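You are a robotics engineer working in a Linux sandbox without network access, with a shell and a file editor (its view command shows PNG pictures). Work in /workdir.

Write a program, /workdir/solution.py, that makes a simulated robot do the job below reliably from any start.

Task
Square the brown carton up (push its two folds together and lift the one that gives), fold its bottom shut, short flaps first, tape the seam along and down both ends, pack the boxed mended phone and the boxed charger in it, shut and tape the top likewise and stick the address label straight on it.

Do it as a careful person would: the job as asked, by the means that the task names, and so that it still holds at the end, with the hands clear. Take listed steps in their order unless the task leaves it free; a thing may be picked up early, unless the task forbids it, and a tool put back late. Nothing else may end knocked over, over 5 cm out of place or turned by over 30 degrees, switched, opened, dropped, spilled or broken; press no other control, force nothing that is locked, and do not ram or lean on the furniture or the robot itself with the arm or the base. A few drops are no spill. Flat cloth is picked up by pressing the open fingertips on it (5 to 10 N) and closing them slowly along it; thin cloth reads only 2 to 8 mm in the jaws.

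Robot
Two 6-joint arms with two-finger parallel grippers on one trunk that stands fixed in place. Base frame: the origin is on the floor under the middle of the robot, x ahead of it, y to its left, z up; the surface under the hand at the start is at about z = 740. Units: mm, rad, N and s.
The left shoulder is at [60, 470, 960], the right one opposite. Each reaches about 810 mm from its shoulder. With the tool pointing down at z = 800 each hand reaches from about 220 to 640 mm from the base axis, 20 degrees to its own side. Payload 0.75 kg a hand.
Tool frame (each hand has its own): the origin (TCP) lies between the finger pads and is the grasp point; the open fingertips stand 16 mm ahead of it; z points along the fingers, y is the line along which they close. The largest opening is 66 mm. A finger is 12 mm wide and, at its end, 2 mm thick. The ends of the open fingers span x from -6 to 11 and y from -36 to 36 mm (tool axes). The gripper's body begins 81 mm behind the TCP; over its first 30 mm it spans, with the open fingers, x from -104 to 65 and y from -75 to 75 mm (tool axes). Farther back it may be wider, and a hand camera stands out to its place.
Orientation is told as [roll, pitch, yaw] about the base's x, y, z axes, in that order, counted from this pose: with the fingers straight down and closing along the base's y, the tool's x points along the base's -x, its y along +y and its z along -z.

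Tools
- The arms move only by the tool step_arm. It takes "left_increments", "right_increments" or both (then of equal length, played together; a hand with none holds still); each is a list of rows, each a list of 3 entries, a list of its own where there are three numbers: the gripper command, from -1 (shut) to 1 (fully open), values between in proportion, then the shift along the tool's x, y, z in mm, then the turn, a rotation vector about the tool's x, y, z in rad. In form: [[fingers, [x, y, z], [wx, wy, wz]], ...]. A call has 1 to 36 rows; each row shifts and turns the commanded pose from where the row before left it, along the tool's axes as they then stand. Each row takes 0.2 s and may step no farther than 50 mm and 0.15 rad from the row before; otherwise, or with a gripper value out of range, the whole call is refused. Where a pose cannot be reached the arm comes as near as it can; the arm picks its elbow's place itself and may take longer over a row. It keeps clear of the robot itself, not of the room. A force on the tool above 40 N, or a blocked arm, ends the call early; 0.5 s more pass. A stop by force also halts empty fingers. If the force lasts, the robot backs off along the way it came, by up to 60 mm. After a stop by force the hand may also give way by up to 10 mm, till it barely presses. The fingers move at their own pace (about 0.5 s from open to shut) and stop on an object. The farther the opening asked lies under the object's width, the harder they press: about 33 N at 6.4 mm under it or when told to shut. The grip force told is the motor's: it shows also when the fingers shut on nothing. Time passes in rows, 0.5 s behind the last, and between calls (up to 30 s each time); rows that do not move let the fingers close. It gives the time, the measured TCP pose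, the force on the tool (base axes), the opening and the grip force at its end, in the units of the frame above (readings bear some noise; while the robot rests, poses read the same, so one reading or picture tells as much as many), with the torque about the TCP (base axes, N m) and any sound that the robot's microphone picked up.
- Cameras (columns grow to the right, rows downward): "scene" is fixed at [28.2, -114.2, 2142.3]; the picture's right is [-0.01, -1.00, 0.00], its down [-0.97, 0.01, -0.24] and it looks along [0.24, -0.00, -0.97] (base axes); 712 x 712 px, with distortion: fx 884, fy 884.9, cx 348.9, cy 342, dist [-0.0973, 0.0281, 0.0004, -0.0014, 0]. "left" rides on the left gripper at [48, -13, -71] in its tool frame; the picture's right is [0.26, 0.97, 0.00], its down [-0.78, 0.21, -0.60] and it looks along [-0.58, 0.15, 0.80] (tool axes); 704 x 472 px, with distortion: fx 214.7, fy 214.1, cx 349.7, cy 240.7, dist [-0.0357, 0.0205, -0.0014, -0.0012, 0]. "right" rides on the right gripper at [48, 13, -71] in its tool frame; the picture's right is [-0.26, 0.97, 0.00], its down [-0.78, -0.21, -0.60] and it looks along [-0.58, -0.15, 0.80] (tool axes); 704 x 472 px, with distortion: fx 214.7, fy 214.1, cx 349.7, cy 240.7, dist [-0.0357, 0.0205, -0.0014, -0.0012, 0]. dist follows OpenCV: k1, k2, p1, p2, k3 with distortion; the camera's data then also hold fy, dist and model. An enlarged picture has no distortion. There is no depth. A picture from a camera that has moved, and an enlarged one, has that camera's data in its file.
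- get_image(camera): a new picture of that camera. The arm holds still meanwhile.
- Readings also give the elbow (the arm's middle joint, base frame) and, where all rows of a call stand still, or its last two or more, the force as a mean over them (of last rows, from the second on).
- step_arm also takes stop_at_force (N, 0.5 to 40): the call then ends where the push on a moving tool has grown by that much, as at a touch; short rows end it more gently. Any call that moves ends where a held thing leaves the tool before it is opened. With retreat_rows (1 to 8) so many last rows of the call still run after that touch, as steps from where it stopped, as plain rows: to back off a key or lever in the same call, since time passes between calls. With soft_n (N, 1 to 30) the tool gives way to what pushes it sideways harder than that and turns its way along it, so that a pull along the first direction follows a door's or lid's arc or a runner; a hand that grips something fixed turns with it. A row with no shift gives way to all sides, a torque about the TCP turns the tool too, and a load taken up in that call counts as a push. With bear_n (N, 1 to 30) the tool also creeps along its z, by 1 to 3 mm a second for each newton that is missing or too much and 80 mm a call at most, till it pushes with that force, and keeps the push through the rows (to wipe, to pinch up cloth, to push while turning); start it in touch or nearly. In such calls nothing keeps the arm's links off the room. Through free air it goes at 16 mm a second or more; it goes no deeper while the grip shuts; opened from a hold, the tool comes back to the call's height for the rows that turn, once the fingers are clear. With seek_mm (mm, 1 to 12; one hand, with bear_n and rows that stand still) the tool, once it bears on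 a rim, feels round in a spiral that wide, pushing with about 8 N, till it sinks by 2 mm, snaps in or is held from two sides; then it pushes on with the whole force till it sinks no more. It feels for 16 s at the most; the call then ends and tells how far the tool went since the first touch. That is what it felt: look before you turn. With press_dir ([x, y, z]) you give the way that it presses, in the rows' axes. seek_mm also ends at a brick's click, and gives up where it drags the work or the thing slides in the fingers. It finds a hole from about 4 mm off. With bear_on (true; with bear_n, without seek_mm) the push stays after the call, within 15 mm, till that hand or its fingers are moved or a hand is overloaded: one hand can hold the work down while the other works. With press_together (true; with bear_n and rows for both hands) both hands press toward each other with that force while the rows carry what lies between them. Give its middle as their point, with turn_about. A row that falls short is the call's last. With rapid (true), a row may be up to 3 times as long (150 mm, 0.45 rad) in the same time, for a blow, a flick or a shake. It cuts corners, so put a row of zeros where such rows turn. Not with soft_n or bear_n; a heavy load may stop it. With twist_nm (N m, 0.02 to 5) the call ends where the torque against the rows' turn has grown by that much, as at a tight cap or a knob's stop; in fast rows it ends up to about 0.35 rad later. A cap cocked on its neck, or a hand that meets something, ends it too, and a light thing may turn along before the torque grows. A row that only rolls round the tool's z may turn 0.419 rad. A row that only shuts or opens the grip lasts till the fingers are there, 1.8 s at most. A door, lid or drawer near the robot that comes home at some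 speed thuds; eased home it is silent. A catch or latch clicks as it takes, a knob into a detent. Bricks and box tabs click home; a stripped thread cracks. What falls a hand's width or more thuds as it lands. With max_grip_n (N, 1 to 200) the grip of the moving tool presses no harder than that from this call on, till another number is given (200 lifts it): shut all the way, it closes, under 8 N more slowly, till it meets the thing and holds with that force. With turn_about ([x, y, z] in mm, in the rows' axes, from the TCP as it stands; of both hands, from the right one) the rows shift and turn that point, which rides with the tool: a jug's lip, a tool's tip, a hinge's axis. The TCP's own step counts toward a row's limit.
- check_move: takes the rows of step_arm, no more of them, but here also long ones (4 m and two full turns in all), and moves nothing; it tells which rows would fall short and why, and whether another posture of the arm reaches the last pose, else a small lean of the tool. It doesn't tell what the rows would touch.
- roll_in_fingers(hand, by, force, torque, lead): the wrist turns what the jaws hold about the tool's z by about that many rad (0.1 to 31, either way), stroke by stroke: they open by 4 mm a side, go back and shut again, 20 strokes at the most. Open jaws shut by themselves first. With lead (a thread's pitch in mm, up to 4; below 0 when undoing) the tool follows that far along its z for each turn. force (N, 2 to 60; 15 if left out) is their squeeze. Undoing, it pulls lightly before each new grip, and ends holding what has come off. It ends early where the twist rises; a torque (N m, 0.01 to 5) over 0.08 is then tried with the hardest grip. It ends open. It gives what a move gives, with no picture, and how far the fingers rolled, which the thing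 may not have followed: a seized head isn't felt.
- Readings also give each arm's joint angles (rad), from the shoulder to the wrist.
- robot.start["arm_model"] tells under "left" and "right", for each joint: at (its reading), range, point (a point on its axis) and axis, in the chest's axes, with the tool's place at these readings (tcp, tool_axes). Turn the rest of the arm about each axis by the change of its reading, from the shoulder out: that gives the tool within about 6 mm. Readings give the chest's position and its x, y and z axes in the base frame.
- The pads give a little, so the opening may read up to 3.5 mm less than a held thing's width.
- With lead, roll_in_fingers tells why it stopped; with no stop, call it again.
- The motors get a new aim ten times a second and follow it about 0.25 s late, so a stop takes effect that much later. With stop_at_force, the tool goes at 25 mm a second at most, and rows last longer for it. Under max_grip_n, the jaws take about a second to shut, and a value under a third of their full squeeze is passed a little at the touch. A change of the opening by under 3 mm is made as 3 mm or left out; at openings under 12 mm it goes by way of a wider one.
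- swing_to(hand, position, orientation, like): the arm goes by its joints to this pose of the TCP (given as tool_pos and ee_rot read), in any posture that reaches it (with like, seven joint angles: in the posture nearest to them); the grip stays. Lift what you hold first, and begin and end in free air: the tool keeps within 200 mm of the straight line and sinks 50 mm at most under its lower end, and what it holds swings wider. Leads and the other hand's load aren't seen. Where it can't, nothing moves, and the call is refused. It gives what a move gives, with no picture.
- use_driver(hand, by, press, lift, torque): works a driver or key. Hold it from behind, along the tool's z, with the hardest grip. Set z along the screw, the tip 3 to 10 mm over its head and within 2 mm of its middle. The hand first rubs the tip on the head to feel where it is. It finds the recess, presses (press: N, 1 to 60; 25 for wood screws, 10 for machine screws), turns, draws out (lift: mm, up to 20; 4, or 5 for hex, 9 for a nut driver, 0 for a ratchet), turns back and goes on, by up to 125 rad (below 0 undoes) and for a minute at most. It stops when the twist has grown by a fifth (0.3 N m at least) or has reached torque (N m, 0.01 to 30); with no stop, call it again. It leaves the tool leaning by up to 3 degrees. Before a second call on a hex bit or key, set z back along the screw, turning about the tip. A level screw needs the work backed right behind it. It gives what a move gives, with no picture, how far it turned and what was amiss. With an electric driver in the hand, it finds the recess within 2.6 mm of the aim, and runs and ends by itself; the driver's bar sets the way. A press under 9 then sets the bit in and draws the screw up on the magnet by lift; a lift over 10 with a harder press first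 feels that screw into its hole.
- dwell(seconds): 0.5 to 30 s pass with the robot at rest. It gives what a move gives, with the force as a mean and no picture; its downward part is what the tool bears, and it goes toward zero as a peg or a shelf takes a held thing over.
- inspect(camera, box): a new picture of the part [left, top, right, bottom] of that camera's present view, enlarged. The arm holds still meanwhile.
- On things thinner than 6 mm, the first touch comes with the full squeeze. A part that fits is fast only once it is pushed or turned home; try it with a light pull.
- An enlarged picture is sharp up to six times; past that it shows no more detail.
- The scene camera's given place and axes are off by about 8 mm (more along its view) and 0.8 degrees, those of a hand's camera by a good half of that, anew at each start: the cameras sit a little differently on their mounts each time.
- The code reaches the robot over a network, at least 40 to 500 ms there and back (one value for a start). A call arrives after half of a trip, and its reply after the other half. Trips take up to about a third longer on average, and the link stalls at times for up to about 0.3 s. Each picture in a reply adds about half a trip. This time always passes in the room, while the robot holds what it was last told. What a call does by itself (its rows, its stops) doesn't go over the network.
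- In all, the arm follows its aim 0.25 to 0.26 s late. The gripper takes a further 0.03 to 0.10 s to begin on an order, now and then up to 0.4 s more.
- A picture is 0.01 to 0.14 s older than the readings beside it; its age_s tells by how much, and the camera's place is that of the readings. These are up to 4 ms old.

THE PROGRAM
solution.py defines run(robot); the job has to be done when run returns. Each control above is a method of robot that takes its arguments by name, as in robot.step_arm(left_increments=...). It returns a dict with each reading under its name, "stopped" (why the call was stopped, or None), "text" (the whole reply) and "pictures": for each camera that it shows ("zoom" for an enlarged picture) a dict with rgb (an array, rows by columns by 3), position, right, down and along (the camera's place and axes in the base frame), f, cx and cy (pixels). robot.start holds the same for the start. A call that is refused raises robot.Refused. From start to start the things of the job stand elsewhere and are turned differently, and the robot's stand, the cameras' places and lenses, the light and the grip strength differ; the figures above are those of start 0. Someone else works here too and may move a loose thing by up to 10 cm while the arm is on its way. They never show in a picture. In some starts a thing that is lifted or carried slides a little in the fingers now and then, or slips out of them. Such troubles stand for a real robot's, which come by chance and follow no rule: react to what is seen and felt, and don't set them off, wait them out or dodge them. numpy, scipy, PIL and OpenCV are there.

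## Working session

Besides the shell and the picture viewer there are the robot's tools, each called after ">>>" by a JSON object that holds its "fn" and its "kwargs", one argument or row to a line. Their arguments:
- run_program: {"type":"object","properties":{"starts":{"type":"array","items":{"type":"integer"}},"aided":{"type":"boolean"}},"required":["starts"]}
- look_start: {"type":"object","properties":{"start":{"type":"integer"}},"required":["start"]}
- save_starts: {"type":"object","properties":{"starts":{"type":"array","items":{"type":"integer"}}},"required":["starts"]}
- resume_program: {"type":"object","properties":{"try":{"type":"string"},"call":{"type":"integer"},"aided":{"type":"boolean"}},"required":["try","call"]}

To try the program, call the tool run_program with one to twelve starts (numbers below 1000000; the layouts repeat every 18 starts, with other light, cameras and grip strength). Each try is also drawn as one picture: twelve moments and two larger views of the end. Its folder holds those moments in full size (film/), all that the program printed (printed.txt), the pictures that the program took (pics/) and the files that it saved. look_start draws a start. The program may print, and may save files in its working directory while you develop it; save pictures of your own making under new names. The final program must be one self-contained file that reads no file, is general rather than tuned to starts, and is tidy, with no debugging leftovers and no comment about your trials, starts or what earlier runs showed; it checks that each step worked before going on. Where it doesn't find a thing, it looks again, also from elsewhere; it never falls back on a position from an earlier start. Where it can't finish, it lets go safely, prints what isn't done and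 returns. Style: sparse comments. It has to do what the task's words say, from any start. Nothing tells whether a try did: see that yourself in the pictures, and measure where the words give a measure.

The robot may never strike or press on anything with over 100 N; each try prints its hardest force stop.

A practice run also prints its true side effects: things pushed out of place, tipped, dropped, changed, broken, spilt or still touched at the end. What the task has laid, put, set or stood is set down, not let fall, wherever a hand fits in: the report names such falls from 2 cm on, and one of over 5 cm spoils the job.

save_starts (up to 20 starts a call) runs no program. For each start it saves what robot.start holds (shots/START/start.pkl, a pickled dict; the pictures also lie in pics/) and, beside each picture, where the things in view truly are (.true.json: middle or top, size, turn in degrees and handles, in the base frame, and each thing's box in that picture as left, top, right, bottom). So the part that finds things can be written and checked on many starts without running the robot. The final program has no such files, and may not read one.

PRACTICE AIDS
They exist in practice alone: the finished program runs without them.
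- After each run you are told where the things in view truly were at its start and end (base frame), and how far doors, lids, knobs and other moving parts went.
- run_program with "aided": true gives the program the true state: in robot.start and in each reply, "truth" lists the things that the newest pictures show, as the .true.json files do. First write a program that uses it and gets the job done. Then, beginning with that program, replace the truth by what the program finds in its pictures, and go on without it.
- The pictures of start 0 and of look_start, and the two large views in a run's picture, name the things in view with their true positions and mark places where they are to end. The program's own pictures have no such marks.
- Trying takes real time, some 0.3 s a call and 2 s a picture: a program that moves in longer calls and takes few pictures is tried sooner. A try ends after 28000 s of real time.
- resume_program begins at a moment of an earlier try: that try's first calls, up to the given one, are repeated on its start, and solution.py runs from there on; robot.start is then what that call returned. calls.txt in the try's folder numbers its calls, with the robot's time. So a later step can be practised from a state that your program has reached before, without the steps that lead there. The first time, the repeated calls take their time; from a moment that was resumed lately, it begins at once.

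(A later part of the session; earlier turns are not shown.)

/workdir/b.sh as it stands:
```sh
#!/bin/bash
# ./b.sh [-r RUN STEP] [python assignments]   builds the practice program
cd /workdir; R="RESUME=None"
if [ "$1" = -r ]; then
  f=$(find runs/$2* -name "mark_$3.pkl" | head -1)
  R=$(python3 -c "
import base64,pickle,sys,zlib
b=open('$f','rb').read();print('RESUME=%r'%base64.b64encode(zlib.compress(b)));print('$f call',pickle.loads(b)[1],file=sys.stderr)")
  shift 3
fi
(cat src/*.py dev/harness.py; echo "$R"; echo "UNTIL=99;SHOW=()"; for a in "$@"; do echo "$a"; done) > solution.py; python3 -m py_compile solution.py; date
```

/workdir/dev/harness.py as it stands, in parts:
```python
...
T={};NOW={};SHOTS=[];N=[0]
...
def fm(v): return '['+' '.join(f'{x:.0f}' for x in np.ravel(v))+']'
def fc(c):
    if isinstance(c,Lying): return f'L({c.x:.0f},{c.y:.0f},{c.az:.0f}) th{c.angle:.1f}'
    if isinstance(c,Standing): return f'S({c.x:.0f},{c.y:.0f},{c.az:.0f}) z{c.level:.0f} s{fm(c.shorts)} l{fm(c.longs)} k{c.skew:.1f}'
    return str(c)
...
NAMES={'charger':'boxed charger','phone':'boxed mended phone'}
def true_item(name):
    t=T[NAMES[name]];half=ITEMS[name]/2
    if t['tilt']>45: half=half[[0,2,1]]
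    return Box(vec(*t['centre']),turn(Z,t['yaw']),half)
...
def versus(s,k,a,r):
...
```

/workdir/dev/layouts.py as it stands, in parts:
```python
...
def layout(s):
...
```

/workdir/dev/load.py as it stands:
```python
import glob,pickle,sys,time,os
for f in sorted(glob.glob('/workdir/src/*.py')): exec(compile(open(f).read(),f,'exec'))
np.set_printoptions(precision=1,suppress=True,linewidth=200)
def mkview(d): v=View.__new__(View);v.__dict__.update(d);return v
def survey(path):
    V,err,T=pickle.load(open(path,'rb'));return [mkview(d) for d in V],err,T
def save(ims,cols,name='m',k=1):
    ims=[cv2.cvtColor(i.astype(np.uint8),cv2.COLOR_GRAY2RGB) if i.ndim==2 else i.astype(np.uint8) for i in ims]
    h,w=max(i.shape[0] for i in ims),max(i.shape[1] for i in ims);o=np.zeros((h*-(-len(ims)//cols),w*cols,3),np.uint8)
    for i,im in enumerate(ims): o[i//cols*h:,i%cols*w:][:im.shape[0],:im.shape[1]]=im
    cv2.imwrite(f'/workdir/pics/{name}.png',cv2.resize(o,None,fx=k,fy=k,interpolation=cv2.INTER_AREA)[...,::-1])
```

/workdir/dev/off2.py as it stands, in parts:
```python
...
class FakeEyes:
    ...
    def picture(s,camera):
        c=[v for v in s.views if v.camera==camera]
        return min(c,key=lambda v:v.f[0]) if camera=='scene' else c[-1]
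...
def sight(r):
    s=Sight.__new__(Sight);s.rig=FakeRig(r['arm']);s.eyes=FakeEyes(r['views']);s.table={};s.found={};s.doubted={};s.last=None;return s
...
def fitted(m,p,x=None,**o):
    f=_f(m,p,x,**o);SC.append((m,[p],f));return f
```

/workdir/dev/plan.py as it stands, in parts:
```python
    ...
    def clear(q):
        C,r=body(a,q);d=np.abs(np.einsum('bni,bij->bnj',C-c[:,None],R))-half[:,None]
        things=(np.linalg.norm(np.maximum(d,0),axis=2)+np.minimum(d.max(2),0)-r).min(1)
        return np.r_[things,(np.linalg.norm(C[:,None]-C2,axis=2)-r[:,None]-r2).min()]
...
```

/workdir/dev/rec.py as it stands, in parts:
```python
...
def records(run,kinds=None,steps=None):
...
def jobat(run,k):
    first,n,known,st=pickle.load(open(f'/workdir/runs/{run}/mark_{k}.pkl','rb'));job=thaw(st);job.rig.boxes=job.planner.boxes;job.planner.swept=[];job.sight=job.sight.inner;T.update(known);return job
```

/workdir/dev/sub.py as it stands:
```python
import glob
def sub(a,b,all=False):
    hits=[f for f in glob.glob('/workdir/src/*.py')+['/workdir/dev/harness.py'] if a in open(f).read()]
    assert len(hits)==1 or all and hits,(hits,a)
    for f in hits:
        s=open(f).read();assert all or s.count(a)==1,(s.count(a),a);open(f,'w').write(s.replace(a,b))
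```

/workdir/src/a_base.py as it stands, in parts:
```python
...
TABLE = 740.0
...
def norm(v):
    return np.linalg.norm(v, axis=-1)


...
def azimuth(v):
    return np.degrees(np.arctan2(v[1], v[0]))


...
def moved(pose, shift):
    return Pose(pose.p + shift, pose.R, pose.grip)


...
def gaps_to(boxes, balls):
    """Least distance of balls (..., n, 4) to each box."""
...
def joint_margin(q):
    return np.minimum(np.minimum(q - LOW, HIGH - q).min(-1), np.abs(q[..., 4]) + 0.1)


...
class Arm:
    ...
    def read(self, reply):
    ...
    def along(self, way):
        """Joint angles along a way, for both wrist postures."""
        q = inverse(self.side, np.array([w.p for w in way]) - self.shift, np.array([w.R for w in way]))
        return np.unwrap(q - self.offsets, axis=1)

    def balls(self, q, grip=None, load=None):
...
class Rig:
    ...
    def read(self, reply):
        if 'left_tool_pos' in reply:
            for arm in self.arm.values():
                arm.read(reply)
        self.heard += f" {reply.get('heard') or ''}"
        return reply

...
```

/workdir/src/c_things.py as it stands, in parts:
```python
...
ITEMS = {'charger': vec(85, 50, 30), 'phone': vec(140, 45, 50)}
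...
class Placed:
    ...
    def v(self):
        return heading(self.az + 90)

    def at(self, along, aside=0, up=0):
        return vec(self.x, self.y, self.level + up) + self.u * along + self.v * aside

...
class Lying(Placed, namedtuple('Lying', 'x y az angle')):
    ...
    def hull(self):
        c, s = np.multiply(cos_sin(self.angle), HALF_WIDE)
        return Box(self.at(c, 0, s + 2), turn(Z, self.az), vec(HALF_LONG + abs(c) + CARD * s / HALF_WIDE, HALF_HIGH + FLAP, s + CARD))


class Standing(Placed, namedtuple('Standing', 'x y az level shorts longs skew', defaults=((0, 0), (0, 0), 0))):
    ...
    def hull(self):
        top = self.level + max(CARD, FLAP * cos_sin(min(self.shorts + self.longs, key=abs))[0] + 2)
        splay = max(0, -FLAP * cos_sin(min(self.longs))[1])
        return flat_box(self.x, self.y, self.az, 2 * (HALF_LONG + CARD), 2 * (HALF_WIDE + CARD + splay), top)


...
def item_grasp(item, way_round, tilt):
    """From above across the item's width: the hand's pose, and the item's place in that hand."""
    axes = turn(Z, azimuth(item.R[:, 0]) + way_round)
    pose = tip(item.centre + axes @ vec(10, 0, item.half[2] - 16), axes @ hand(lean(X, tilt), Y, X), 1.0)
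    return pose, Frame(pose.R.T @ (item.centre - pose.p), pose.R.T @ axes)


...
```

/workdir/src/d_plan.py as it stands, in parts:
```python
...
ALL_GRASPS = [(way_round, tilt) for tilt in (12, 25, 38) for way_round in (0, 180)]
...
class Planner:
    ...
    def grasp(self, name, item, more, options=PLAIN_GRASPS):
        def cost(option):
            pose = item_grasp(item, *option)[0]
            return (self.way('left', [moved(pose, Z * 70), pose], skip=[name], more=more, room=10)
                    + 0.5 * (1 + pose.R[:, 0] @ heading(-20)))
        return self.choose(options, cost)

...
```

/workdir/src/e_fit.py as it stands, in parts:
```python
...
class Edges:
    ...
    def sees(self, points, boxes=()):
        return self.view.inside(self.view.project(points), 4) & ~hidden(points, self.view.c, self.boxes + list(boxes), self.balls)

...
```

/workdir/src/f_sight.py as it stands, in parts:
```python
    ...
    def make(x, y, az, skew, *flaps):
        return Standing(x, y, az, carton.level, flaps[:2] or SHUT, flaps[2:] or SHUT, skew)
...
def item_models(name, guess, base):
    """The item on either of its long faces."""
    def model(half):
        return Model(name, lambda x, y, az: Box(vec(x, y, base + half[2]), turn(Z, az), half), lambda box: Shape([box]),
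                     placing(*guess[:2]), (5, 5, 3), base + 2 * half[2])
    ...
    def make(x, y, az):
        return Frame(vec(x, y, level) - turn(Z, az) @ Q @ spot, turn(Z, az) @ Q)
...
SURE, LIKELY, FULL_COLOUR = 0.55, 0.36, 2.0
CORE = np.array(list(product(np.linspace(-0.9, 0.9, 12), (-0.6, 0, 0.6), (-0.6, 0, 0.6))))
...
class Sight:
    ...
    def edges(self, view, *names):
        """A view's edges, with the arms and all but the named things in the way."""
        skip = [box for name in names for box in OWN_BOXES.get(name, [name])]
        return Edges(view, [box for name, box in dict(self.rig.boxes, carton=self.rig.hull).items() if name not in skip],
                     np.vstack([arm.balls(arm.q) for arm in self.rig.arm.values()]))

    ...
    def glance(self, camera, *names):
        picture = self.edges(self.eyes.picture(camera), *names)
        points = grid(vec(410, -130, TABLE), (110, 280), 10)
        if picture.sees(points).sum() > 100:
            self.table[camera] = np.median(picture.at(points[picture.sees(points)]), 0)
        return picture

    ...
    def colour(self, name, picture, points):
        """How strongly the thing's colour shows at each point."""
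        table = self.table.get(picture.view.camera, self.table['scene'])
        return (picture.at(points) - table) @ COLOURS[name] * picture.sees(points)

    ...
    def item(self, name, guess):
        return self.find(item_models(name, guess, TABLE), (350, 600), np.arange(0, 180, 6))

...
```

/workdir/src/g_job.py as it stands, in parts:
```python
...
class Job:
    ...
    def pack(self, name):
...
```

```bash
cd /workdir/dev && cat rec.py; cat > t44.py <<'E'
exec(open('off2.py').read())
job=jobat('103_start44',13)
p=job.planner;item=job.rig.boxes['phone'];hull=job.rig.hull
print(item.centre,azimuth(item.R[:,0]),job.places['phone'].centre,azimuth(job.places['phone'].R[:,0]),fc(job.carton),fc(job.spots.pack))
for o in ALL_GRASPS:
    pose=item_grasp(item,*o)[0];arm=p.arm['left'];way=[moved(pose,Z*70),pose]
    q=max(arm.along(way),key=lambda q:joint_margin(q).min());b=arm.balls(q,1.0).reshape(-1,4)
    print(o,round(p.grasp('phone',item,[hull],[o])[1],2),round(p.grasp('phone',job.places['phone'],[job.spots.pack.hull()],[o])[1],2),joint_margin(q).min().round(2),dict(zip(list(p.boxes)+['hull'],gaps_to(list(p.boxes.values())+[hull],b).round())))
E
python3 t44.py
```

```text
exec(open('/workdir/dev/load.py').read())
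OFFLINE=True;_k=(Rig.call,Rig.play,Eyes.view,run)
exec(open('/workdir/dev/harness.py').read())
Rig.call,Rig.play,Eyes.view,run=_k
def records(run,kinds=None,steps=None):
    d=glob.glob(f'/workdir/runs/{run}')[0];out=[]
    import json
    files=[(int(os.path.basename(f).split('_')[0]),f[:-4]+'png',json.load(open(f))) for f in glob.glob(d+'/pics/*.json') if 'true' not in f];files.sort(key=lambda k:k[0]);last=[0]
    def find(v):
        c=[(n,f) for n,f,j in files if n>last[0] and norm(vec(*j['position'])-v.told[0])<.06 and abs(j['f']-v.f[0])<.06 and abs(j['cx']-.5-v.middle[0])<.06 and abs(j['cy']-.5-v.middle[1])<.06]
        last[0]=c[0][0];return c[0][1]
    for i,f in enumerate(pickle.load(open(d+'/record.pkl','rb'))):
        r=thaw(f);r['i']=i;r['run']=os.path.basename(d)
        for v in r['views']: v.path=find(v)
        if kinds and f[0]['kind'] not in kinds or steps is not None and f[0]['step'] not in steps: continue
        for v in r['views']: v.rgb=cv2.imread(v.path)[...,::-1].copy()
        out.append(r)
    return out
RUNS=['064_start1','064_start7']+[f'065_start{k}' for k in (0,2,4,5,6,8,10)]
def draw(pic,shape,k=1,col=(0,255,255),im=None,length=12):
    if im is None: im=cv2.resize(pic.view.rgb,None,fx=k,fy=k,interpolation=cv2.INTER_CUBIC)
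    i,t=pic.pieces(shape,length)
    for p in pic.view.project(on_lines(segments(shape),i,t[:,2:7:4])): cv2.line(im,*[tuple(((q+.5)*k*16-8).astype(int)) for q in p],col,1,cv2.LINE_AA,4)
    return im
def model(c):
    if isinstance(c,Lying): return lying_shape,list(c),(6,6,2,4)
    return (lambda *x:standing_shape(c.level,*x)),[c.x,c.y,c.az,c.skew,*c.shorts,*c.longs],(6,6,2,2,6,6,6,6)
def jobat(run,k):
    first,n,known,st=pickle.load(open(f'/workdir/runs/{run}/mark_{k}.pkl','rb'));job=thaw(st);job.rig.boxes=job.planner.boxes;job.planner.swept=[];job.sight=job.sight.inner;T.update(known);return job
[415.7 147.5 765. ] 149.16751691042475 [420. 150. 765.] -29.999999999999996 S(309,-36,-91) z842 s[1 -1] l[-16 -20] k-2.7 S(310,-40,-90) z842 s[0 0] l[-20 -20] k0.0
(0, 12) 10.55 0.08 0.09 {'platform': np.float64(158.0), 'leaflet': np.float64(294.0), 'feeder': np.float64(37.0), 'label': np.float64(38.0), 'gun': np.float64(629.0), 'roll': np.float64(568.0), 'phone': np.float64(4.0), 'hull': np.float64(-9.0)}
(180, 12) 0.8 7.74 0.64 {'platform': np.float64(166.0), 'leaflet': np.float64(295.0), 'feeder': np.float64(73.0), 'label': np.float64(72.0), 'gun': np.float64(631.0), 'roll': np.float64(580.0), 'phone': np.float64(4.0), 'hull': np.float64(3.0)}
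(0, 25) 19.63 0.05 0.08 {'platform': np.float64(136.0), 'leaflet': np.float64(272.0), 'feeder': np.float64(13.0), 'label': np.float64(17.0), 'gun': np.float64(613.0), 'roll': np.float64(554.0), 'phone': np.float64(4.0), 'hull': np.float64(-20.0)}
(180, 25) 0.05 13.66 0.41 {'platform': np.float64(149.0), 'leaflet': np.float64(330.0), 'feeder': np.float64(88.0), 'label': np.float64(80.0), 'gun': np.float64(651.0), 'roll': np.float64(589.0), 'phone': np.float64(4.0), 'hull': np.float64(13.0)}
(0, 38) 30.18 0.11 -0.05 {'platform': np.float64(97.0), 'leaflet': np.float64(252.0), 'feeder': np.float64(-11.0), 'label': np.float64(-0.0), 'gun': np.float64(599.0), 'roll': np.float64(542.0), 'phone': np.float64(4.0), 'hull': np.float64(-11.0)}
(180, 38) 0.11 29.19 0.29 {'platform': np.float64(131.0), 'leaflet': np.float64(333.0), 'feeder': np.float64(89.0), 'label': np.float64(84.0), 'gun': np.float64(659.0), 'roll': np.float64(596.0), 'phone': np.float64(4.0), 'hull': np.float64(20.0)}
```

```bash
cd /workdir && python3 - <<'E'
import sys; sys.path.insert(0,'dev')
from sub import sub
sub("""        self.grasp = self.planner.grasp(name, item, around, ALL_GRASPS)[0]
        at, held""","""        self.grasp, cost = self.planner.grasp(name, item, around)
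        if cost > 3 and norm(item.centre - self.places[name].centre) > 15:
            self.grasp = self.planner.grasp(name, item, around, ALL_GRASPS)[0]
        at, held""")
E
cd dev; cat > ti5.py <<'E'
exec(open('off2.py').read())
import sys
runs=sorted(os.path.basename(d) for p in sys.argv[1:] for d in glob.glob('/workdir/runs/'+p))
for run in runs:
    for r in records(run,['item']):
        name=r['args'][0];T.clear();T.update(r['truth'])
        if NAMES[name] not in T or r['result'] is None: continue
        s=sight(r);t=true_item(name);other=[n for n in ITEMS if n!=name][0]
        if NAMES[other] in T: s.rig.boxes[other]=true_item(other)
        whole=[v for v in r['views'] if v.camera=='scene' and v.f[0]<1000]
        near=r['views'][0];pic=s.edges(near,name)
        if whole: s.glance('scene',name);tab=s.table['scene']
        else:
            j=jobat(run,1);tab=s.table['scene']=j.sight.table['scene']
        m=item_models(name,t,TABLE)[0];f=fitted(m,pic);box=m.make(*f.x);pts=box.centre+CORE*box.half@box.R.T
        if not pic.sees(pts).any(): continue
        sh=s.colour(name,pic,pts).sum()/FULL_COLOUR/max(1,pic.sees(pts).sum());tone=np.median(pic.at(pts[pic.sees(pts)])-tab,0)
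        if f.score*min(1,max(sh,0))**.5<.56: print(run,r['i'],name,fm(t.centre),'raw',round(f.score,2),'share',round(sh,2),'tone',tone.round(2))
E
python3 ti5.py '103*' '098*' 2>&1 | tail -70
```

```text
098_start27 4 phone [319 240 765] raw 0.55 share 1.03 tone [-0.2 -0.7 -0.8]
098_start27 61 phone [319 240 765] raw 0.57 share 0.81 tone [-0.4 -0.6 -0.6]
098_start30 65 phone [498 168 765] raw 0.54 share 1.12 tone [-0.4 -0.8 -0.8]
098_start31 10 charger [420 356 780] raw 0.28 share 1.33 tone [-0.1 -0.   0.9]
098_start32 5 charger [282 233 755] raw 0.74 share 0.51 tone [0.2 0.  0.4]
098_start32 8 charger [269 241 755] raw 0.73 share 0.51 tone [0.2 0.1 0.4]
098_start32 54 charger [269 241 755] raw 0.73 share 0.5 tone [0.2 0.1 0.4]
098_start34 3 phone [229 98 765] raw 0.58 share 0.86 tone [ 0.1 -0.5 -0.5]
098_start34 5 phone [252 96 765] raw 0.57 share 0.84 tone [ 0.4 -0.5 -0.5]
098_start34 14 charger [298 462 759] raw 0.76 share 0.48 tone [ 0.4 -0.2  0. ]
098_start34 63 charger [298 462 759] raw 0.76 share 0.45 tone [ 0.5 -0.2  0.1]
103_start35 61 phone [282 212 765] raw 0.57 share 0.56 tone [-0.  -0.3 -0.4]
103_start39 2 charger [496 266 755] raw 0.57 share 0.53 tone [ 0.2 -0.   0.3]
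103_start39 48 charger [496 266 755] raw 0.49 share 0.33 tone [-0.1  0.   0.3]
103_start39 52 charger [478 281 755] raw 0.53 share 0.29 tone [0.  0.  0.2]
103_start39 61 phone [381 276 765] raw 0.47 share 0.7 tone [-0.3 -0.5 -0.6]
103_start40 5 charger [413 269 755] raw 0.52 share 0.84 tone [-0.1  0.1  0.7]
103_start40 49 charger [413 269 755] raw 0.53 share 0.79 tone [0.1 0.1 0.6]
103_start42 4 phone [556 197 765] raw 0.52 share 1.46 tone [-0.5 -1.3 -0.9]
103_start42 8 charger [271 182 755] raw 0.61 share 0.33 tone [ 0.3 -0.2 -0. ]
103_start42 9 phone [556 197 765] raw 0.53 share 1.45 tone [-0.5 -1.3 -0.9]
103_start42 12 phone [556 205 765] raw 0.53 share 1.44 tone [-0.5 -1.3 -0.9]
103_start42 13 charger [271 182 755] raw 0.61 share 0.33 tone [ 0.3 -0.2 -0. ]
103_start42 17 phone [247 182 795] raw 0.53 share 0.94 tone [ 0.1 -0.6 -0.6]
103_start42 20 phone [551 199 765] raw 0.53 share 1.43 tone [-0.5 -1.3 -0.9]
103_start42 21 charger [272 187 755] raw 0.61 share 0.32 tone [ 0.3 -0.2 -0. ]
103_start42 23 phone [549 206 765] raw 0.53 share 1.43 tone [-0.5 -1.3 -0.9]
103_start42 26 phone [549 206 765] raw 0.53 share 1.43 tone [-0.5 -1.3 -0.9]
103_start43 65 phone [331 223 765] raw 0.58 share 0.69 tone [-0.3 -0.4 -0.5]
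103_start44 1 phone [374 82 765] raw 0.49 share 1.03 tone [-0.2 -0.7 -0.7]
103_start44 4 phone [421 151 765] raw 0.52 share 1.16 tone [-0.4 -0.9 -0.8]
103_start44 5 charger [289 -34 755] raw 0.63 share 0.55 tone [0.1 0.1 0.4]
103_start44 8 charger [273 167 755] raw 0.57 share 0.34 tone [0.3 0.  0.2]
103_start44 52 charger [273 167 755] raw 0.43 share 0.13 tone [0.  0.  0.1]
103_start44 61 phone [421 151 765] raw 0.44 share 0.46 tone [-0.3 -0.2 -0.3]
103_start44 66 phone [422 151 765] raw 0.44 share 0.46 tone [-0.3 -0.2 -0.3]
103_start44 71 phone [423 152 765] raw 0.44 share 0.49 tone [-0.3 -0.3 -0.3]
103_start44 76 phone [422 152 765] raw 0.44 share 0.49 tone [-0.3 -0.3 -0.4]
103_start44 81 phone [422 153 765] raw 0.45 share 0.5 tone [-0.3 -0.3 -0.4]
103_start45 61 phone [330 241 765] raw 0.56 share 0.84 tone [-0.4 -0.5 -0.6]
```

```bash
cd /workdir && python3 - <<'E'
import sys; sys.path.insert(0,'dev')
from sub import sub
sub("""        share = (self.colour(model.name, picture, points).sum() / FULL_COLOUR + 1) / (picture.sees(points).sum() + 1)
""","""        share = self.colour(model.name, picture, points).sum() / FULL_COLOUR / max(picture.sees(points).sum(), len(CORE) / 4)
""")
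E
cd dev; cat > ti6.py <<'E'
exec(open('off2.py').read())
import sys
runs=sorted(os.path.basename(d) for p in sys.argv[2:] for d in glob.glob('/workdir/runs/'+p))
n=0
for run in runs:
    if not os.path.exists(f'/workdir/runs/{run}/mark_1.pkl'): continue
    j=jobat(run,1)
    for r in records(run,[sys.argv[1]]):
        T.clear();T.update(r['truth'])
        if not [v for v in r['views'] if v.camera=='scene' and v.f[0]<1000]: continue
        s=sight(r);s.table=dict(j.sight.table);s.rig.boxes.update(j.planner.layout.boxes)
        if r['kind']=='item':
            name=r['args'][0];other=[n for n in ITEMS if n!=name][0]
            if NAMES[other] in T: s.rig.boxes[other]=true_item(other)
            if NAMES[name] not in T: continue
        elif 'red tape gun' not in T: continue
        try: res=getattr(s,r['kind'])(*r['args'])
        except Failed as e: print(run,r['i'],e,'was',r['result'] is not None);continue
        n+=1
        if r['kind']=='item':
            if norm((res.centre-true_item(name).centre)[:2])>13: print(run,r['i'],versus(s,'item',r['args'],res))
        elif r['result'] is None or norm(res.p-r['result'].p)>8: print(run,r['i'],versus(s,'gun',r['args'],res))
print(n)
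E
(python3 ti6.py item '103*' '098*' 2>&1 | tail -30) & python3 ti6.py gun '10[0-3]*' '09[0-9]*' 2>&1 | tail -30; wait
```

```text
098_start31 10 charger [393 345 765] sc0.38 err[-27 -11 -15 2]
  [elsewhere]  [elsewhere]  [elsewhere]  [elsewhere]  [elsewhere]103_start37 2 the charger was not found was True
  [elsewhere]  [elsewhere]  [elsewhere]  [elsewhere]  [elsewhere]103_start39 48 the charger was not found was True
  [elsewhere]  [elsewhere]  [elsewhere]  [elsewhere]  [elsewhere]103_start39 52 the charger was not found was True
  [elsewhere]  [elsewhere]  [elsewhere]  [elsewhere]  [elsewhere]103_start42 8 the charger was not found was True
  [elsewhere]  [elsewhere]  [elsewhere]  [elsewhere]  [elsewhere]103_start42 10 the charger was not found was True
  [elsewhere]  [elsewhere]  [elsewhere]  [elsewhere]  [elsewhere]103_start42 13 the charger was not found was True
  [elsewhere]  [elsewhere]  [elsewhere]  [elsewhere]  [elsewhere]103_start42 16 the charger was not found was False
  [elsewhere]  [elsewhere]  [elsewhere]  [elsewhere]  [elsewhere]103_start42 21 the charger was not found was True
  [elsewhere]  [elsewhere]  [elsewhere]  [elsewhere]  [elsewhere]103_start42 27 the charger was not found was True
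  [elsewhere]  [elsewhere]  [elsewhere]  [elsewhere]  [elsewhere]103_start44 8 the charger was not found was True
  [elsewhere]  [elsewhere]  [elsewhere]  [elsewhere]  [elsewhere]103_start44 52 the charger was not found was True
40
28
```

```bash
cd /workdir && for s in 37 39 44; do grep -h "SEE item\|FAILED" $(find runs/103_start$s -name log.txt) | cut -c1-130 | head -12; echo; done; f=$(find runs/103_start39 -name log.txt); awk '$1>=350 && $1<=366' $f | cut -c1-150; ./b.sh
```

```text
51 SEE item phone [498 190 765] sc0.67 err[-0 -2 0 -0] 0.0s
58 SEE item charger [375 28 755] sc0.63 err[0 -3 0 0] 1.9s
75 SEE item charger [375 211 755] sc0.70 err[0 -2 0 0] 0.0s
370 SEE item charger [375 211 755] sc0.58 err[0 -2 0 -0] 0.0s
395 SEE item phone [498 190 765] sc0.67 err[0 -2 0 -0] 0.0s

51 SEE item phone [383 276 765] sc0.58 err[2 -0 0 0] 0.0s
54 SEE item charger [498 266 755] sc0.41 err[2 -0 0 -0] 3.5s
359 SEE item charger [499 264 755] sc0.38 err[3 -2 0 -0] 2.9s
365 FAILED the charger was not gripped pick:1914<fetch:1901<pack:2002<<lambda>:1818<step:2572
377 SEE item charger [480 280 755] sc0.70 err[2 -1 0 1] 4.8s
401 SEE item phone [383 274 765] sc0.57 err[2 -2 0 -0] 0.0s

53 SEE item phone [370 79 765] sc0.49 err[-4 -3 0 -0] 3.6s
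71 SEE item phone [416 147 765] sc0.52 err[-5 -4 0 -1] 3.6s
74 SEE item charger [285 -36 755] sc0.49 err[-4 -2 0 -1] 2.6s
96 SEE item charger [269 166 755] sc0.68 err[-4 -1 0 0] 3.8s
410 SEE item charger [269 166 755] sc0.67 err[-4 -1 0 -0] 4.3s
435 SEE item phone [416 147 765] sc0.65 err[-5 -4 0 -1] 0.0s
448 FAILED the phone had to be fetched nearer first pack:2005<<lambda>:1819<step:2572
453 SEE item phone [417 146 765] sc0.64 err[-5 -5 0 -1] 0.0s
465 FAILED the phone had to be fetched nearer first pack:2005<<lambda>:1819<step:2572
470 SEE item phone [418 148 765] sc0.63 err[-5 -4 0 -1] 0.0s
482 FAILED the phone had to be fetched nearer first pack:2005<<lambda>:1819<step:2572
487 SEE item phone [418 148 765] sc0.64 err[-4 -4 0 -1] 0.0s

350 step 22 t848 l[344 58 906] e[-0 -0 -1] F[-4 5 -2] Ty0.04 g2.7  
351 step 1 t850 l[344 57 906] e[-0 -1 -1] F[-3 5 -2] Ty-0.01 g32.6  
352 step 2 t851 l[328 58 965] e[1 -2 0] F[-1 1 -4] Ty-0.09 g32.6  
353 step 24 t857 l[227 568 1141] e[-0 -3 1] F[3 1 3] Ty-0.12 g32.6  
355 SEE carton S(437,54,86) z842 s[0 0] l[-19 -16] k-2.4 sc0.71 err[2 1 -0] true k-2.5 0.9s
355 DONE S(437,54,86) z842 s[0 0] l[-19 -16] k-2.4
355 ==== STEP 12 pack the charger
356 SEE carton S(437,54,86) z842 s[0 0] l[-19 -16] k-2.5 sc0.71 err[2 1 -0] true k-2.5 1.0s
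356 SEE inside None 0.0s
359 SEE item charger [499 264 755] sc0.38 err[3 -2 0 -0] 2.9s
360 step 1 t867 l[225 570 1139] e[-2 -1 -1] F[-2 0 -0] Ty-0.05 g65.6  
361 step 19 t872 l[496 271 839] e[0 1 -0] F[-7 4 1] Ty0.12 g65.6  
363 SEE confirm charger[54] 0.0s
364 step 6 t875 l[498 269 786] e[3 -1 16] F[-4 2 24] Ty0.90 g66.0  
365 step 1 t879 l[498 264 785] e[3 -6 15] F[-9 1 19] Ty0.00 g0.0  
365 FAILED the charger was not gripped pick:1914<fetch:1901<pack:2002<<lambda>:1818<step:2572
366 step 8 t881 l[496 270 850] e[-1 -0 0] F[-1 -0 -2] Ty-0.16 g0.0  
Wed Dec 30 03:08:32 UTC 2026
```

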